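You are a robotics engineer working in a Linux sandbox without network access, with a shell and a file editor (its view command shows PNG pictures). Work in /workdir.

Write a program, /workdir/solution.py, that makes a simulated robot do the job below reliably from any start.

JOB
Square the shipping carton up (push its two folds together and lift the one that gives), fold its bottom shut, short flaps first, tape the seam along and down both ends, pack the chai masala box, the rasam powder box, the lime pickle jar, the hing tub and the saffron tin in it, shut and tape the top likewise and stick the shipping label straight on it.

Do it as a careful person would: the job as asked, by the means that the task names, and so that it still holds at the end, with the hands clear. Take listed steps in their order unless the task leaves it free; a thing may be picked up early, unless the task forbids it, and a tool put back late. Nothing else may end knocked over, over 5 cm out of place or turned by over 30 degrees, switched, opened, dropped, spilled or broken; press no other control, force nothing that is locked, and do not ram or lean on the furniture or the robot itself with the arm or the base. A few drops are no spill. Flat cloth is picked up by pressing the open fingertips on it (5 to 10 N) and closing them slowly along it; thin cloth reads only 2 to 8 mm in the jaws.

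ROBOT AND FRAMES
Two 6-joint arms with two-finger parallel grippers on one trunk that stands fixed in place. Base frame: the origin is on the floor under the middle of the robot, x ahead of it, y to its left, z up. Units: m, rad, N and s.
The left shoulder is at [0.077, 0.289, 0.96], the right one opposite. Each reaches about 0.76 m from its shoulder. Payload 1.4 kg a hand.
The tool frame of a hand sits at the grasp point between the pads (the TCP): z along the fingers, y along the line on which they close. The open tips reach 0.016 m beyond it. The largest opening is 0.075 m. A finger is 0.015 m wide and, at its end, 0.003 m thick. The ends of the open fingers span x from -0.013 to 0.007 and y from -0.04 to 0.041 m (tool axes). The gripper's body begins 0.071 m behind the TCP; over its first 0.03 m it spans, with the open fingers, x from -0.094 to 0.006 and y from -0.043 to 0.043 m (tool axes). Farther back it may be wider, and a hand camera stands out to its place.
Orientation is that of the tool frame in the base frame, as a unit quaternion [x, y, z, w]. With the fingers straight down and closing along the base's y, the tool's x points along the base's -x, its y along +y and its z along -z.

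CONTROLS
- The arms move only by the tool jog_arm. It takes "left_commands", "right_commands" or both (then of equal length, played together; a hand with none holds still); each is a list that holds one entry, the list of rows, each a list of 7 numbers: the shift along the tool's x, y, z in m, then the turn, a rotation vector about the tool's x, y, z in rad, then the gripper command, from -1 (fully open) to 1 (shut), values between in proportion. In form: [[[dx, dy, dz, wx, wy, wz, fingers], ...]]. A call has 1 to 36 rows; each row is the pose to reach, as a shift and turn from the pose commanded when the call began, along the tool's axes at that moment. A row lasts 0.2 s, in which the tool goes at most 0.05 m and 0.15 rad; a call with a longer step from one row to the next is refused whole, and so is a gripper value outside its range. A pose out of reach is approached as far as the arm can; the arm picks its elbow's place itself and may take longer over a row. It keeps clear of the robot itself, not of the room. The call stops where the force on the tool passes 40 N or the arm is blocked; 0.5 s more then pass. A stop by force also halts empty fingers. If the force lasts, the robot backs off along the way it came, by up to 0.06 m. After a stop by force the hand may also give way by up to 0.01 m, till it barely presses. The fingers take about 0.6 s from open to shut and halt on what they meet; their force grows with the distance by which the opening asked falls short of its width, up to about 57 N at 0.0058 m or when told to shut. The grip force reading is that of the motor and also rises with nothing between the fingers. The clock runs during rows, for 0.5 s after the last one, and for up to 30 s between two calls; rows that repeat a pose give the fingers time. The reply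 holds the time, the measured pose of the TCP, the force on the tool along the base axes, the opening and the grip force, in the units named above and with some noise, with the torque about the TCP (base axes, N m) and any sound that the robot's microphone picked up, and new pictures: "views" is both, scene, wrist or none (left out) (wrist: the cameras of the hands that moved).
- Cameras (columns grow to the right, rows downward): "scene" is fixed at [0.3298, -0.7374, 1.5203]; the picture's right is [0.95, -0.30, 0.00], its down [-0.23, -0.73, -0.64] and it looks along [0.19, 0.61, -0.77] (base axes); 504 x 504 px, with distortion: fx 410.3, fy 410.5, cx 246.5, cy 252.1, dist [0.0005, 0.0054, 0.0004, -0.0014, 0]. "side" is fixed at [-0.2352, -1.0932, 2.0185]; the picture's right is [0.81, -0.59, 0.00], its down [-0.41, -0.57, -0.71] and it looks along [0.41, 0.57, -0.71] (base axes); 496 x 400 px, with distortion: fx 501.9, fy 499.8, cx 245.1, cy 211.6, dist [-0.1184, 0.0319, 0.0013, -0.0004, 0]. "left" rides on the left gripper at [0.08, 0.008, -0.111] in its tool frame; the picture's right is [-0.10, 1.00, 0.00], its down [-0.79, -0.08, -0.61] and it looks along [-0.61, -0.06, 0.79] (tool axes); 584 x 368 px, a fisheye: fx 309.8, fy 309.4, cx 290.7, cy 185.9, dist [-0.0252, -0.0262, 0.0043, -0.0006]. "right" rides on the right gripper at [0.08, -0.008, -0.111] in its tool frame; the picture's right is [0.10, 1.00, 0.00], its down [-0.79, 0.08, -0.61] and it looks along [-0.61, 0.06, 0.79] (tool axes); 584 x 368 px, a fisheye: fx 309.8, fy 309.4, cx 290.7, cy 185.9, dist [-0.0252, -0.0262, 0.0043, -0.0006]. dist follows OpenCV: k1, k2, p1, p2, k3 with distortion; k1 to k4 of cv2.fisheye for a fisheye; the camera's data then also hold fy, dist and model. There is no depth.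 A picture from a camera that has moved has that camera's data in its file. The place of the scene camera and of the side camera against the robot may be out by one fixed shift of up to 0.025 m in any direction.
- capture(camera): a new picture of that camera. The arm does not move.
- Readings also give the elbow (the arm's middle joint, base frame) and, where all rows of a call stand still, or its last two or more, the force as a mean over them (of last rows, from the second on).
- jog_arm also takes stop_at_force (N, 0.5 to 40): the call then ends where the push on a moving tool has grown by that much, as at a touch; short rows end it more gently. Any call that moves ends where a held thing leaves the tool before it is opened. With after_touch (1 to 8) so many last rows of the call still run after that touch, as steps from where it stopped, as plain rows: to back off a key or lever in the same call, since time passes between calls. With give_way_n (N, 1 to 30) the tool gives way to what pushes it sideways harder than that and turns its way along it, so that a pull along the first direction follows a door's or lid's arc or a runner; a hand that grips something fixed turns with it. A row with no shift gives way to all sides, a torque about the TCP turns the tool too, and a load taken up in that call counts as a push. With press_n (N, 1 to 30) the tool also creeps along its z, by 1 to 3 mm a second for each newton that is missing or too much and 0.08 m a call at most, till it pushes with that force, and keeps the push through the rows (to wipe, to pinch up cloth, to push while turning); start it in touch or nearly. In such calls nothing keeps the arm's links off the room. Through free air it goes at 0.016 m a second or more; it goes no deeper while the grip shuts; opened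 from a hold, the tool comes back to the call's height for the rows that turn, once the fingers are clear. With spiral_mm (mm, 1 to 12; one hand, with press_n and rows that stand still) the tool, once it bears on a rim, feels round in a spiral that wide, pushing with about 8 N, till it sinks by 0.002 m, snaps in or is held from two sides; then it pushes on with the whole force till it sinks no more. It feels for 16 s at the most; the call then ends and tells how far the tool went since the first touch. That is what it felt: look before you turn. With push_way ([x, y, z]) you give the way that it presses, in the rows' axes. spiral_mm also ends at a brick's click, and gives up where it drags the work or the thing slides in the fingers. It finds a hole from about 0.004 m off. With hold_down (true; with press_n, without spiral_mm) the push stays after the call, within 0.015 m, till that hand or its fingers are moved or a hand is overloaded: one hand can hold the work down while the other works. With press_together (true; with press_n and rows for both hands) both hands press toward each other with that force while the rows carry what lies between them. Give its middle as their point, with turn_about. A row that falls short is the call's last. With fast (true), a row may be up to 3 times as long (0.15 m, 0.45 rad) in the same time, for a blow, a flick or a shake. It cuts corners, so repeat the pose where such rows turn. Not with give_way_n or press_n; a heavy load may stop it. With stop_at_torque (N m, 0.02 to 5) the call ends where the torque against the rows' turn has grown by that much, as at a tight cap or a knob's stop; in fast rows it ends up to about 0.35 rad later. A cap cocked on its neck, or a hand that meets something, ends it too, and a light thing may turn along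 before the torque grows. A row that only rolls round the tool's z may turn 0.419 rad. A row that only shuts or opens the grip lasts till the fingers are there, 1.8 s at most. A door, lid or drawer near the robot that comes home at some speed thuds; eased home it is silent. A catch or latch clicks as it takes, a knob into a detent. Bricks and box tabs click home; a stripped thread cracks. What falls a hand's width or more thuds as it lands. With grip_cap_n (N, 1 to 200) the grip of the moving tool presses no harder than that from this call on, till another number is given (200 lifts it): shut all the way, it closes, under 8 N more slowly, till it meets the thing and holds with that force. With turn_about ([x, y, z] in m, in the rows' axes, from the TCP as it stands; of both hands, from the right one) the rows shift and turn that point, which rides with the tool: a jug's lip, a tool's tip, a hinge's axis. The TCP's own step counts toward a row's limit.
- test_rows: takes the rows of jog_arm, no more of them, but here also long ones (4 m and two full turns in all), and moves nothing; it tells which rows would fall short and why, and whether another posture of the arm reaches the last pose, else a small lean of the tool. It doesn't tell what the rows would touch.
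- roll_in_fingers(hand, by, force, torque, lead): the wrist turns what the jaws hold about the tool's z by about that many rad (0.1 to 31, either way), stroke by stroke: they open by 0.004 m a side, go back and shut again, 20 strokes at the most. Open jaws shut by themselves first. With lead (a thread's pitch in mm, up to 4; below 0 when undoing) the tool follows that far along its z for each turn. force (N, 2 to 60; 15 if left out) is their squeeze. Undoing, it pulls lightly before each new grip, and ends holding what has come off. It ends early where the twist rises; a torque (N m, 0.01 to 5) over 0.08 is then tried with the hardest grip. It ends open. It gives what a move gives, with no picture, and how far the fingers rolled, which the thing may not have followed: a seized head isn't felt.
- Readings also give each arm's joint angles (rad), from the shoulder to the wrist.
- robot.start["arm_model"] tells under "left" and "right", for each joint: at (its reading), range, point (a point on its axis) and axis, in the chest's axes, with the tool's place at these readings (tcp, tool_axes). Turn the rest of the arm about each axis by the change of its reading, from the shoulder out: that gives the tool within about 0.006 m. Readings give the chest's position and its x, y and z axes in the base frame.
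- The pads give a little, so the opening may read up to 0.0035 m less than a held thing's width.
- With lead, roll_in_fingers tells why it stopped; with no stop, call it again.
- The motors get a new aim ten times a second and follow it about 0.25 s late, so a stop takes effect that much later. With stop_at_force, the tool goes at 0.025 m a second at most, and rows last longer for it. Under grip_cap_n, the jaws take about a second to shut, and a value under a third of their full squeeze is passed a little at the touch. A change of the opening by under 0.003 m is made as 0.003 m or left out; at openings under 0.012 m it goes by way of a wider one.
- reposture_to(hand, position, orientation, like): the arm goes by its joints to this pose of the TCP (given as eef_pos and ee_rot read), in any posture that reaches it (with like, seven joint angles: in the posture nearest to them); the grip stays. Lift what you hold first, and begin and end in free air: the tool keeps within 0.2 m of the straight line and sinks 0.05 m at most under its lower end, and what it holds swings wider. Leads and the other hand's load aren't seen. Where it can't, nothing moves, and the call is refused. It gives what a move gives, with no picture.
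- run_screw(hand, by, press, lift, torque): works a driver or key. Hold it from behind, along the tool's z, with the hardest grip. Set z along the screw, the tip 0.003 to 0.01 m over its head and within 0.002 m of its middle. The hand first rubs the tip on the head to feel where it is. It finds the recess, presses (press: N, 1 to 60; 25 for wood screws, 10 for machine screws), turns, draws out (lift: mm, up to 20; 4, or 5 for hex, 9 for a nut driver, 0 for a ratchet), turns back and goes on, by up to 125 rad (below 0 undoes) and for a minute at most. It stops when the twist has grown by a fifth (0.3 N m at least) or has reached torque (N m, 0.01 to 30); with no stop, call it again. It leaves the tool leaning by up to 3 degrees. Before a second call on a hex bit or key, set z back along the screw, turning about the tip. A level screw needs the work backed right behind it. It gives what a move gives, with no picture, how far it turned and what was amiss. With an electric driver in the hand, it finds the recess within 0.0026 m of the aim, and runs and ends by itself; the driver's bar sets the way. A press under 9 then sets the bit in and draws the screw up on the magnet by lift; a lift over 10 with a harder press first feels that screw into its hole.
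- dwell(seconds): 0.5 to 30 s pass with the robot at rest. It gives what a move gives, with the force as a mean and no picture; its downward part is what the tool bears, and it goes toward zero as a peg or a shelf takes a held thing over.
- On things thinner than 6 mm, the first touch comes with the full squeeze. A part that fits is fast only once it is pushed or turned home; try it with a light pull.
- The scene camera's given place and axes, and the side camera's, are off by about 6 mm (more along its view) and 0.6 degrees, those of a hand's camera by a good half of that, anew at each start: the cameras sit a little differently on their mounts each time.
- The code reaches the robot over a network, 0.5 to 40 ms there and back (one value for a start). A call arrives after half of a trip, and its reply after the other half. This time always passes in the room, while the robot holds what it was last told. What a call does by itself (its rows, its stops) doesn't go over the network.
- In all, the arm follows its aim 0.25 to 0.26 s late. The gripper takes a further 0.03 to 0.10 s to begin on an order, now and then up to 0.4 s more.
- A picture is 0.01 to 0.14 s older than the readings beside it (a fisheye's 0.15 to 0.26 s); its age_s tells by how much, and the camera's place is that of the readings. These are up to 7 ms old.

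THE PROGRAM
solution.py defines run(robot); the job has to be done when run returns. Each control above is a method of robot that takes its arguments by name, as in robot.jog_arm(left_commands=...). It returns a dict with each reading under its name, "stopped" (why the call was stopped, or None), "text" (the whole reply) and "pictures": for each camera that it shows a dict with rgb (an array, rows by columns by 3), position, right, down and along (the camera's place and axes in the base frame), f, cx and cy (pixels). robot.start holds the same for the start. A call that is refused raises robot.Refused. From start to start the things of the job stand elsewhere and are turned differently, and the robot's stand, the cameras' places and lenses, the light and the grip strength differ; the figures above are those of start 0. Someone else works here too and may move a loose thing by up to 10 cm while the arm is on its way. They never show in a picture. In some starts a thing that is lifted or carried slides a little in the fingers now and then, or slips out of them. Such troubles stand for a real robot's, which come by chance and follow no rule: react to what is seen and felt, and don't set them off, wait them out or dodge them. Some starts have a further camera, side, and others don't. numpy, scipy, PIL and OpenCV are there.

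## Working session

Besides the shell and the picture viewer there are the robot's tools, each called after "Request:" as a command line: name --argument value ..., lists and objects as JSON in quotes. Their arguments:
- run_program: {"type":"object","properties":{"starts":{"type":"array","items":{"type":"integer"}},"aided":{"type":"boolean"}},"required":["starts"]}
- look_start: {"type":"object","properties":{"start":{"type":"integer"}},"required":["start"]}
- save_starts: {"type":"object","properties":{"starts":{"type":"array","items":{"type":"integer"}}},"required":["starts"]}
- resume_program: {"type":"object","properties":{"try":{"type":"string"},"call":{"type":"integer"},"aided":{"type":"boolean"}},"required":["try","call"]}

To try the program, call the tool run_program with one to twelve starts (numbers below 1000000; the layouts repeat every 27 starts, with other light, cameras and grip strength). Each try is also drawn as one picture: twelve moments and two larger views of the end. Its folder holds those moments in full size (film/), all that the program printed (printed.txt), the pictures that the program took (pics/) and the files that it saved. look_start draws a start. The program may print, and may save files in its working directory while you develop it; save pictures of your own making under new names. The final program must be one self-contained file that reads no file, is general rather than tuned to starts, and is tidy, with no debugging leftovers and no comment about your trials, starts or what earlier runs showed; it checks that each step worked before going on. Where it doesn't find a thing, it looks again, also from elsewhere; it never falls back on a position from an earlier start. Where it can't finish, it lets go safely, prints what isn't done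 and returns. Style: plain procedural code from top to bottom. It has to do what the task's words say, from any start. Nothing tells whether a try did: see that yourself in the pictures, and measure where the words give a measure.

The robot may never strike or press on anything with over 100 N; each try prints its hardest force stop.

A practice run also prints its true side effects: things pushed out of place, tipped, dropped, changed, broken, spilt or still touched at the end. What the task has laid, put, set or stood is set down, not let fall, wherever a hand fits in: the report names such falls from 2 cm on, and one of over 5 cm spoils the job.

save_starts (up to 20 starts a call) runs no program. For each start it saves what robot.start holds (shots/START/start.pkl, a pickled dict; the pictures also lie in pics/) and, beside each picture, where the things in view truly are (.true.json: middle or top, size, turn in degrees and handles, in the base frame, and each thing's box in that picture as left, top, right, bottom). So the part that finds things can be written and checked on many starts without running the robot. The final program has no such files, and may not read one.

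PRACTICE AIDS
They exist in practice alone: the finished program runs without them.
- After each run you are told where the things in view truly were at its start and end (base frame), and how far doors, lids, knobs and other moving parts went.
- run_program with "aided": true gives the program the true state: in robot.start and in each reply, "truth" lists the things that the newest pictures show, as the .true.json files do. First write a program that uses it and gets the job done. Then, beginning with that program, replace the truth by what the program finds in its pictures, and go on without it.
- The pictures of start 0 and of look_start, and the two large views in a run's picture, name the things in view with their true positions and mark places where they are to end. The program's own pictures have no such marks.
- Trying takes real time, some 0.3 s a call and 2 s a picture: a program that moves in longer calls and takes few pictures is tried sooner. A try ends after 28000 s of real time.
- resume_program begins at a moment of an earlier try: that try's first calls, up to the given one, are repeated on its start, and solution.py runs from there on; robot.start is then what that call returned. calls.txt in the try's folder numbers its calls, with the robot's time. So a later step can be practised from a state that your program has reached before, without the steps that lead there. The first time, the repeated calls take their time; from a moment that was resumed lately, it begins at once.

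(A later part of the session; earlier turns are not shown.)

```bash
cd /workdir; wc src/*; cat src/calib.py
```

```text
      0       0       0 src/__pycache__
     67     472    3311 src/calib.py
    148    1168    7504 src/carton.py
    234    1800   12423 src/erect.py
    153    1065    7593 src/fold.py
    134     807    4580 src/geo.py
    244    1415   10622 src/handling.py
     97     546    7163 src/harness.py
      1       9      58 src/head.txt
     85     460    3588 src/job.py
      0       0       0 src/joints.log
    289    1598   10998 src/motion.py
    121     818    6256 src/pack.py
     73     487    3501 src/scene.py
    218    1474   10588 src/seal.py
    127     978    6081 src/space.py
    198    1721   11028 src/things.py
    218    1583   10671 src/vision.py
   2407   16401  115965 total
from vision import *

# Poses (place, heading, tilt, roll) from which the hands look at the flat carton to calibrate the arms.
SURVEY = {'left': [(0.55, 0.1, 0.91, -20, 20, 30), (0.28, 0.12, 0.92, -30, 0, 90), (0.33, 0.17, 0.91, -110, 50, -10),
                   (0.55, 0.08, 0.99, -60, 70, 80), (0.42, 0.1, 0.94, -20, 70, 70), (0.47, 0.08, 0.92, -10, 60, 60),
                   (0.29, 0.03, 1.0, -90, 60, -70), (0.39, 0.16, 0.94, -100, 50, -110), (0.41, 0.08, 0.94, -110, 10, -120)],
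          'right': [(0.33, -0.19, 0.91, -120, 10, -90), (0.46, -0.19, 1.06, 30, 50, 110), (0.31, -0.54, 0.91, 100, 10, 110),
                    (0.5, -0.44, 0.91, 60, 50, 10), (0.33, -0.35, 0.91, 70, 50, 10), (0.29, -0.4, 0.98, 40, 0, -40),
                    (0.58, -0.31, 1.07, -20, 30, -110), (0.41, -0.39, 0.91, 10, 60, -60), (0.39, -0.39, 0.92, -30, 40, -70)]}
ASIDE = {'left': (V(0.3, 0.2, 1.0), lean(-20, 25)), 'right': (V(0.28, -0.42, 1.0), lean(-20, 20))}


def locate_flat():
    """The flat carton as the fixed camera sees it; where it does not, it looks again with the hands drawn back."""
    for _ in range(3):
        flat = find_flat([snap('scene')])
        if flat is not None:
            return flat
        swing(ASIDE)
    raise Trouble('the flat carton is not to be seen')


def place_fixed(name, flat):
    """Corrects a fixed camera's place by its view of the flat carton."""
    cam = snap(name)
    seen = sight_flat(cam, flat)
    if seen:
        A, c = rot(Z, flat[2]), V(*flat[:2], TABLE)
        gap = np.r_[seen[0] - A.T @ (cam['p'] - c), rotvec(seen[1] @ cam['R'].T @ A)]
        W = seen[2].T @ seen[2]
        x = np.linalg.solve(W + np.diag(V(.015, .015, .015, .008, .008, .008) ** -2), W @ gap)
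        G.fixed[name] = (cam['p'] + A @ x[:3], turned(A @ x[3:]) @ cam['R'])


def calibrate():
    """Calibrates arms and cameras on the flat carton; returns the carton's place."""
    for name in G.r['pictures']:
        learn_cast(view(name))
    G.watchers = [name for name in G.r['pictures'] if name not in HANDS]
    flat = locate_flat()
    for _ in range(3):
        shots, before = [], flat
        for i in range(len(SURVEY['left'])):
            swing({h: (V(*SURVEY[h][i][:3]), lean(*SURVEY[h][i][3:])) for h in HANDS}, grip=1.0, hold=2, views='wrist')
            shots += [view(h) for h in HANDS]
        G.empty = {h: G.r[h + '_grasp_force'] for h in HANDS}
        swing(ASIDE)
        flat = locate_flat()
        log('   flat again', before, flat)  # dev
        if np.linalg.norm((flat - before)[:2]) < 0.018 and abs(math.cos(flat[2] - before[2])) > 0.995:
            break
    for _ in range(2):
        for s in shots:
            s['seen'] = sight_flat(s, flat)
        log('   slots', sum(slot_side(s) for s in shots if s['seen']))  # dev
        if sum(slot_side(s) for s in shots if s['seen']) > 0:
            break
        flat[2] += math.pi
    own = {h: [s for s in shots if s['name'] == h] for h in HANDS}
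    flat, rms = adjust(shots, {h: (own[h][0], finger_tip(own[h])) for h in HANDS}, flat)
    log('calibrated', flat, rms, [sum(s['seen'] is not None for s in own[h]) for h in HANDS], G.empty)  # dev
    G.spy.framed(flat)  # dev
    for h in HANDS:
        G.q[h] = joints(h)
    for name in G.watchers:
        place_fixed(name, flat)
    return flatwc: src/__pycache__: Is a directory
```

```bash
cd /workdir; cat src/motion.py src/space.py
```

```text
from geo import *
import re
from types import SimpleNamespace

HANDS = ('left', 'right')
SIDE = {'left': 1.0, 'right': -1.0}
SLACK = V(0.0063, 0.004, 0.009, 0.014, 0.015, 0.017)
SLACK_BY_LOAD = V(0, 0.019, 0.006, 0.009, 0.018, 0)
STIFF = V(80, 80, 80, 10, 10, 10)
BACKLASH = V(0.003, 0.0015, 0.0005, 0.0015, 0.003, 0.004)
# One arm's unknowns: joint offsets (6), sag (4), shift and turn of its root (6), shift and turn of its camera (6).
ARM_MEAN = np.r_[np.zeros(6), 0.008, 0.0, 0.012, 0.012, np.zeros(12)]
ARM_SPREAD = np.r_[0.012, 0.015, 0.02, 0.04, 0.04, 0.03, 0.008, 0.015, 0.01, 0.01, [0.008] * 3, [0.01] * 3, [0.003] * 3, [0.007] * 3]


G = SimpleNamespace()


class Trouble(Exception):
    """A step that could not be done."""


class Slipped(Trouble):
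    """What a hand carried has left it."""


def log(*a):  # dev
    G.__dict__.get('say', print)(*a)  # dev


def begin(robot):
    G.robot, G.r, G.heard, G.adrift = robot, robot.start, '', set(HANDS)
    G.cmd, G.q, G.way, G.bias, G.grip, G.arm, G.load, G.mount, G.push, G.point, G.held, G.empty = ({} for _ in range(12))
    G.fixed, G.cast, G.level, G.blocks, G.at = ({} for _ in range(5))
    G.box, G.carried, G.home, G.needed = SimpleNamespace(flaps={}), None, None, np.zeros((0, 4))
    for h in HANDS:
        G.arm[h], G.load[h], G.grip[h], G.way[h] = ARM_MEAN.copy(), None, -1.0, np.zeros(6)
        G.point[h], G.held[h] = Z * 0.016, np.zeros((0, 4))
        cam, (p, R) = cam_of(G.r['pictures'][h]), read_pose(h)
        G.mount[h] = (R.T @ (cam['p'] - p), R.T @ cam['R'])
        resync(h)


def read_pose(h):
    return np.array(G.r[h + '_eef_pos'], float), Rot.from_quat(G.r[h + '_ee_rot']).as_matrix()


def weight(h, q):
    """Rough torques of the arm's own weight on its joints."""
    p, R, J, _ = fk(h, q, True)
    F = -Z * 11.8
    t = J.T @ np.r_[F, np.cross(R @ V(-0.04, 0, -0.12), F)]
    upper, fore = 0.264 * math.sin(q[1]), 0.176 * math.sin(q[1] + q[2] - 0.24)
    return V(0, (t[1] + 19.1 * upper + 12.8 * fore) / 8, (t[2] + 12.8 * fore) / 4, t[3], t[4], 0)


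def unseen(h, q, way, arm):
    """What the joints truly stand beyond their readings: offsets, sag and backlash."""
    return arm[:6] + np.r_[0, arm[6:10], 0] * weight(h, q) - BACKLASH * way


def root(h):
    return V(0.06, 0.3 if h == 'left' else -0.3, 0.96)


def place_of(h, q, arm=None):
    arm = G.arm[h] if arm is None else arm
    p, R = fk(h, q)
    B = turned(arm[13:16])
    return root(h) + B @ (p - root(h)) + arm[10:13], B @ R


def solve(h, p, R):
    B = turned(G.arm[h][13:16])
    return ik(h, root(h) + B.T @ (p - G.arm[h][10:13] - root(h)), B.T @ R)


def reach(h, p, R):
    """Joints for a pose; where the elbow or the wrist would be at its end, the hand leans outward about its working point."""
    point, axis = p + R @ G.point[h], rot(Z, deg(heading(h, p))) @ Y
    for tilt in range(21):
        B = rot(axis, -deg(tilt)) @ R
        q = solve(h, point - B @ G.point[h], B)[0]
        if q[2] > 0.5 and q[3] < LIM[3, 1] - 0.1:
            break
    G.eased = tilt  # dev
    if tilt > 8 and 'say' in vars(G) and time.time() - vars(G).get('told', 0) > 0.5: G.told = time.time(); log('   !! eased', h, tilt, p.round(3))  # dev
    return q


def joints(h):
    q = ik(h, *read_pose(h))[0]
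    return q + unseen(h, q, G.way[h], G.arm[h])


def pose(h):
    return place_of(h, joints(h))


def aim(h):
    return place_of(h, G.q[h])


def resync(h):
    G.cmd[h], G.q[h], G.way[h], G.bias[h], G.push[h] = read_pose(h), joints(h), np.zeros(6), np.zeros(6), np.zeros(3)


def unload(h):
    G.load[h], G.point[h], G.held[h] = None, Z * 0.016, np.zeros((0, 4))


def anchor(h):
    """Rows count from the robot's commanded pose; this makes it the one on record. Where that is refused, it is done later."""
    p, R = G.cmd[h]
    try:
        G.r = G.robot.reposture_to(hand=h, position=p.tolist(), orientation=Rot.from_matrix(R).as_quat().tolist(), like=G.r[h + '_joint angles'])
        G.adrift.discard(h)
    except G.robot.Refused:
        G.adrift.add(h)


def eye(h, p, R, arm=None):
    """Place and axes of a hand's camera when the tool stands at p, R."""
    arm = G.arm[h] if arm is None else arm
    return p + R @ (G.mount[h][0] + arm[16:19]), R @ turned(arm[19:22]) @ G.mount[h][1]


def view(name):
    """The newest picture of a camera, with its calibrated place."""
    cam = cam_of(G.r['pictures'][name])
    if name in HANDS:
        cam['p'], cam['R'] = eye(name, *pose(name))
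        cam['q'], cam['way'] = ik(name, *read_pose(name))[0], G.way[name]
    elif name in G.fixed:
        cam['p'], cam['R'] = G.fixed[name]
    cam['name'] = name
    return cam


def lead(h, q, way, push):
    """How far the joints' aims must lead to overcome friction, to bear the load and to push with the fingertips."""
    p, R, J, _ = fk(h, q, True)
    wrench = np.r_[push, np.cross(R @ G.point[h], push)]
    if G.load[h]:
        F = Z * G.load[h][0] * 9.81
        wrench += np.r_[F, np.cross(R @ G.load[h][1], F)]
    torque, own = J.T @ wrench, weight(h, q)
    borne = np.abs(own - torque / V(1, 8, 4, 1, 1, 1))
    return torque / STIFF + (SLACK + SLACK_BY_LOAD * borne) * way - V(0, 0.001, 0.001, 0.002, 0, 0) - V(0, 0.003, 0, 0, 0.01, 0) * own


def between(a, b, t):
    return a[0] + (b[0] - a[0]) * t, a[1] @ turned(rotvec(a[1].T @ b[1]) * t)


def span(a, b, step, turn):
    return max(1, math.ceil(np.linalg.norm(b[0] - a[0]) / step - 1e-6), math.ceil(np.linalg.norm(rotvec(a[1].T @ b[1])) / turn - 1e-6))


def go(ways, step=0.035, turn=0.12, **kw):
    """ways: {hand: [(p, R[, grip[, push]]), ...]}; the hands pass their way points together."""
    last = {h: (*aim(h), G.grip[h], G.push[h]) for h in ways}
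    track = {h: [] for h in ways}
    for i in range(max(len(w) for w in ways.values())):
        nxt = {}
        for h, w in ways.items():
            e = w[min(i, len(w) - 1)]
            nxt[h] = (*e, *last[h][len(e):])
        n = max(span(last[h], nxt[h], step, turn) for h in ways)
        for h in ways:
            for k in range(1, n + 1):
                q = reach(h, *between(last[h], nxt[h], k / n))
                track[h].append((q, nxt[h][2], last[h][3] + (nxt[h][3] - last[h][3]) * k / n))
        last = nxt
    return drive(track, **kw)


def drive(track, again=2, **kw):
    """Plays tracks of (joints, grip[, push]), with the aims led by the joints' friction and the sag under load.

    A hard touch stops the robot although the force does not last; the rest of the track is then played again."""
    track = {h: [(*e, G.push[h])[:3] for e in entries] for h, entries in track.items()}
    for h in G.adrift & set(track):
        anchor(h)
    steps, index, prev = [], [], dict(G.cmd)
    way, q0 = dict(G.way), dict(G.q)
    for i in range(len(next(iter(track.values())))):
        now = {}
        for h in track:
            q, g, F = track[h][i]
            way[h] = np.clip(way[h] + (q - q0[h]) / 0.004, -1, 1)
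            G.bias[h] = G.bias[h] * np.exp(-np.abs(q - q0[h]) / 0.12 - np.abs(q - q0[h]).max() / 0.5)
            q0[h] = q
            qc = q - unseen(h, q, way[h], G.arm[h]) + G.bias[h] + lead(h, q, way[h], F)
            qc = np.clip(qc, LIM[:, 0] + V(0.01, 0.01, 0.26, 0.01, 0.03, 0.01), LIM[:, 1] - V(0.01, 0.01, 0.01, 0.01, 0.03, 0.01))
            now[h] = (fk(h, qc), g, q, way[h], F)
        n = max(span(prev[h], now[h][0], 0.048, 0.145) for h in track)
        steps += [{h: (between(prev[h], now[h][0], k / n), *now[h][1:]) for h in track} for k in range(1, n + 1)]
        index += [i] * n
        prev = {h: now[h][0] for h in track}
    for i in range(0, len(steps), 36):
        part, args = steps[i:i + 36], {}
        for h in track:
            p0, R0 = G.cmd[h]
            args[h + '_commands'] = [[[*map(float, R0.T @ (s[h][0][0] - p0)), *map(float, rotvec(R0.T @ s[h][0][1])), float(s[h][1])] for s in part]]
        G.r = G.robot.jog_arm(**args, **kw)
        G.heard += G.r['text']
        ended = re.search(r'(?:stopped in|out of reach[^:]*:) row (\d+)', G.r['text'])
        row = min(len(part), int(ended[1])) - 1 if ended else len(part) - 1
        for h in track:
            G.cmd[h], G.grip[h], G.q[h], G.way[h], G.push[h] = part[row][h]
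        if G.r['stopped']:
            why, holding = G.r['text'], {h: [(G.q[h], G.grip[h], G.push[h])] * 2 for h in HANDS if h not in track and G.push[h].any()}
            for h in HANDS:
                resync(h)
            if holding:
                drive(holding, 0)
            for h in re.findall(r'(left|right) hand\): the held thing left', why):
                if G.load[h]:
                    unload(h)
                    raise Slipped(f'something slipped out of the {h} hand')
            return again > 0 and 'passed its limit' in why and drive({h: track[h][index[i + row]:] + track[h][-1:] for h in track}, again - 1, **kw)
        if ended:
            for h in re.findall(r'(left|right) hand out of reach', G.r['text']):
                resync(h)
                G.adrift.add(h)
            return False
    return True


def together(steps, **kw):
    """Both hands go through steps of {hand: way point}."""
    return go({h: [s[h] for s in steps] for h in HANDS}, **kw)


def settle(*hands, tries=2, tol=0.002):
    """Nudges the joints until the readings agree with the aims."""
    for _ in range(tries):
        track = {}
        for h in hands:
            e = G.q[h] - joints(h)
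            a, b = aim(h), pose(h)
            if np.linalg.norm(a[0] - b[0]) < tol and np.abs(e).max() < 0.012:
                continue
            big = np.abs(e) > V(0.0015, 0.0015, 0.002, 0.003, 0.004, 0.008)
            same = big & (np.sign(e) == np.sign(G.way[h]))
            G.bias[h] = np.clip(G.bias[h] + np.where(same, e, 0.5 * e * big), -0.05, 0.05)
            G.way[h] = np.where(big & ~same, np.sign(e), G.way[h])
            track[h] = [(G.q[h], G.grip[h])] * 2
        if not track:
            break
        drive(track)


def fingers(h, g, **kw):
    return drive({h: [(G.q[h], g)] * 2}, **kw)


def fingertip(h):
    p, R = pose(h)
    return p + R @ G.point[h]


def lag(h):
    return pose(h)[0] - aim(h)[0]


def dwell(t):
    G.r = G.robot.dwell(seconds=t)


def lean(heading, tilt, roll=0.0):
    """Tool axes: fingers tilted from straight down toward a heading, then rolled (degrees)."""
    return rot(Z, deg(heading)) @ rot(Y, -deg(tilt)) @ DOWN @ rot(Z, deg(roll))


def heading(h, p):
    return math.degrees(math.atan2(p[1] - (0.3 if h == 'left' else -0.3), p[0] - 0.06))


def tip(p, R, *g):
    return (np.asarray(p, float) - R[:, 2] * 0.016, R, *g)


def swing(goals, grip=None, rate=0.11, hold=0, **kw):
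    """Goes by the joints to {hand: (p, R)}."""
    end = {h: reach(h, *g[:2]) for h, g in goals.items()}
    n = 1 + int(max(np.abs(end[h] - G.q[h]).max() for h in end) / rate)
    return drive({h: [(G.q[h] + (end[h] - G.q[h]) * min(1, i / n), G.grip[h] if grip is None else grip) for i in range(1, n + hold + 1)] for h in end}, **kw)
from motion import *

TABLE = 0.74
# Balls (x, y, z, radius in the tool's frame) that make up a finger, and the rest of the hand.
FINGER = np.array([(.003, .001, .012, .004), (-.009, .001, .012, .004), (.002, .003, -.008, .005), (-.018, .003, -.008, .005),
                   (0, .007, -.032, .008), (-.017, .007, -.032, .008), (-.034, .007, -.032, .008),
                   (-.004, .011, -.058, .011), (-.028, .011, -.058, .011), (-.052, .011, -.058, .011), (-.08, .011, -.07, .012)])
PALM = np.array([(x, y, -.09, .02) for x in (-.014, -.044, -.074) for y in (-.026, 0, .026)] +
                [(-.044, 0, -.125, .034), (-.044, 0, -.166, .04), (.02, 0, -.14, .01), (.052, 0, -.128, .01), (.085, 0, -.116, .019)])


def balls(h, q, width=None):
    """Centres and radii of balls that cover an arm and what it holds; the first 22 are the fingers."""
    width = 0.0375 * (1 - G.grip[h]) if width is None else width
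    p, R, J, at = fk(h, q, True)
    finger = FINGER + V(0, width / 2, 0, 0)
    hand = np.vstack([finger, finger * V(1, -1, 1, 1), PALM, G.held[h]])
    up = J[3:, 4] * (1 if h == 'left' else -1)
    arm = [(*(at[4] + up * .05), .035), (*at[3], .042), (*at[2], .052)]
    arm += [(*(at[2] + (at[3] - at[2]) * t), .042) for t in (.2, .4, .6, .8)]
    arm = np.array(arm)
    P = np.vstack([p + hand[:, :3] @ R.T, arm[:, :3]])
    return root(h) + (P - root(h)) @ turned(G.arm[h][13:16]).T + G.arm[h][10:13], np.r_[hand[:, 3], arm[:, 3]]


def whole(h, q, width=None):
    """The same with the upper arm and the arm's foot, as the other arm meets it."""
    P, r = balls(h, q, width)
    at = fk(h, q, True)[3]
    more = [at[1] + (at[2] - at[1]) * t for t in (0, .25, .5, .75)] + [root(h) - Z * .05]
    return np.vstack([P, more]), np.r_[r, [.055] * 5]


def block(centre, yaw, size):
    return np.asarray(centre, float), rot(Z, yaw), np.asarray(size, float) / 2


def gaps(P, r, blocks):
    """Each ball's distance from the nearest block."""
    best = np.full(len(P), 1.0)
    for c, A, half in blocks:
        d = np.abs((P - c) @ A) - half
        best = np.minimum(best, np.linalg.norm(np.maximum(d, 0), axis=1) + np.minimum(d.max(1), 0))
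    return best - r


def other(h):
    return HANDS[1 - HANDS.index(h)]


def room(h, q, skip=(), width=None, mate=None):
    """An arm's distance from the things that are known, and from the other arm's balls."""
    P, r = balls(h, q, width)
    gap = gaps(P, r, [b for name, b in G.blocks.items() if name not in skip]).min()
    if mate is not None:
        gap = min(gap, (np.linalg.norm(P[:, None] - mate[0], axis=2) - r[:, None] - mate[1]).min())
    return gap


def merit(h, poses, touch=(), skip=(), width=None):
    """Above zero if some poses are all in reach and clear, up to 0.025 with ease. The fingers may touch some things; others are skipped."""
    solved = [solve(h, *e[:2]) for e in poses]
    ease = min(0.025, (min(m for q, m in solved) - 0.06) * 0.08)
    for q, _ in solved if ease > 0 else ():
        P, r = balls(h, q, width)
        gap = gaps(P, r, [b for name, b in G.blocks.items() if name not in skip and name not in touch])
        ease = min(ease, gap.min(), gaps(P[22:], r[22:], [G.blocks[name] for name in touch if name in G.blocks]).min())
    return ease


def strides(way, pace):
    out = []
    for a, b in zip(way, way[1:]):
        n = 1 + int(np.abs(b - a).max() / pace)
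        out += [a + (b - a) * i / n for i in range(1, n + 1)]
    return out


def route(h, goal, width, mate):
    """Joint way points to a goal that keep clear of everything; the roomiest that was found."""
    start = G.q[h]
    ends = [(q, room(h, q, (), width, mate)) for q in (start, goal)]

    def lack(way, worst):
        most = 0.0
        steps = strides(way, 0.07)
        for q in steps[1::3] + steps[::3] + steps[2::3]:
            need = min(0.03, *(gap - 0.003 + 0.04 * np.abs(q - e).max() for e, gap in ends))
            most = max(most, need - room(h, q, (), width, mate))
            if most >= worst:
                break
        return most

    best = (lack([start, goal], 9), [start, goal])
    rng = np.random.default_rng(0)
    for i in range(250):
        if best[0] <= 0:
            break
        spread, vias = 0.03 + i * 0.001, []
        for t in ((0.5,), (0.0, 1.0), (0.2, 0.8))[i % 3]:
            p, R = place_of(h, start + (goal - start) * t)
            d = rng.normal(0, spread, 3) * V(0.6, 0.6, 0.7)
            p = p + V(d[0], d[1], abs(d[2]) + spread / 2) - R[:, 2] * spread * rng.random()
            vias += [q for q, m in (solve(h, p, between((p, R), (p, lean(heading(h, p), 45)), k)[1]) for k in (0, 0.15, 0.3, 0.6)) if m > 0.3][:1]
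        way = [start, *vias, goal]
        best = min(best, (lack(way, best[0]), way), key=lambda e: e[0])
    if best[0] > 0: log('   !! route', h, round(best[0], 3), [round(e[1], 3) for e in ends])  # dev
    return best[1]


def travel(goals, grip=None, pace=0.11, hold=1, **kw):
    """Takes the hands by their joints to {hand: (p, R)}, round what is in the way."""
    end = {h: reach(h, *g[:2]) for h, g in goals.items()}
    grips = {h: G.grip[h] if grip is None else grip for h in end}
    width = {h: 0.0375 * (1 - min(grips[h], G.grip[h])) for h in end}
    if len(end) == 2:
        ways = {h: strides(route(h, end[h], width[h], None), pace) for h in end}
        n = max(map(len, ways.values()))
        ways = {h: [w[min(i, len(w) - 1)] for i in range(n + hold)] for h, w in ways.items()}
        apart = [room('left', a, G.blocks, width['left'], whole('right', b, width['right'])) for a, b in zip(ways['left'], ways['right'])]
        if min(apart) > min(0.04, apart[0] - 0.005, apart[-1] - 0.005):
            return drive({h: [(q, grips[h]) for q in ways[h]] for h in end}, 0, **kw)
    for h in sorted(end, key=lambda h: -room(h, end[h], G.blocks, width[h], whole(other(h), G.q[other(h)]))):
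        way = strides(route(h, end[h], width[h], whole(other(h), G.q[other(h)])), pace)
        if not drive({h: [(q, grips[h]) for q in way + way[-1:] * hold]}, 0, **kw):
            return False
    return True
```

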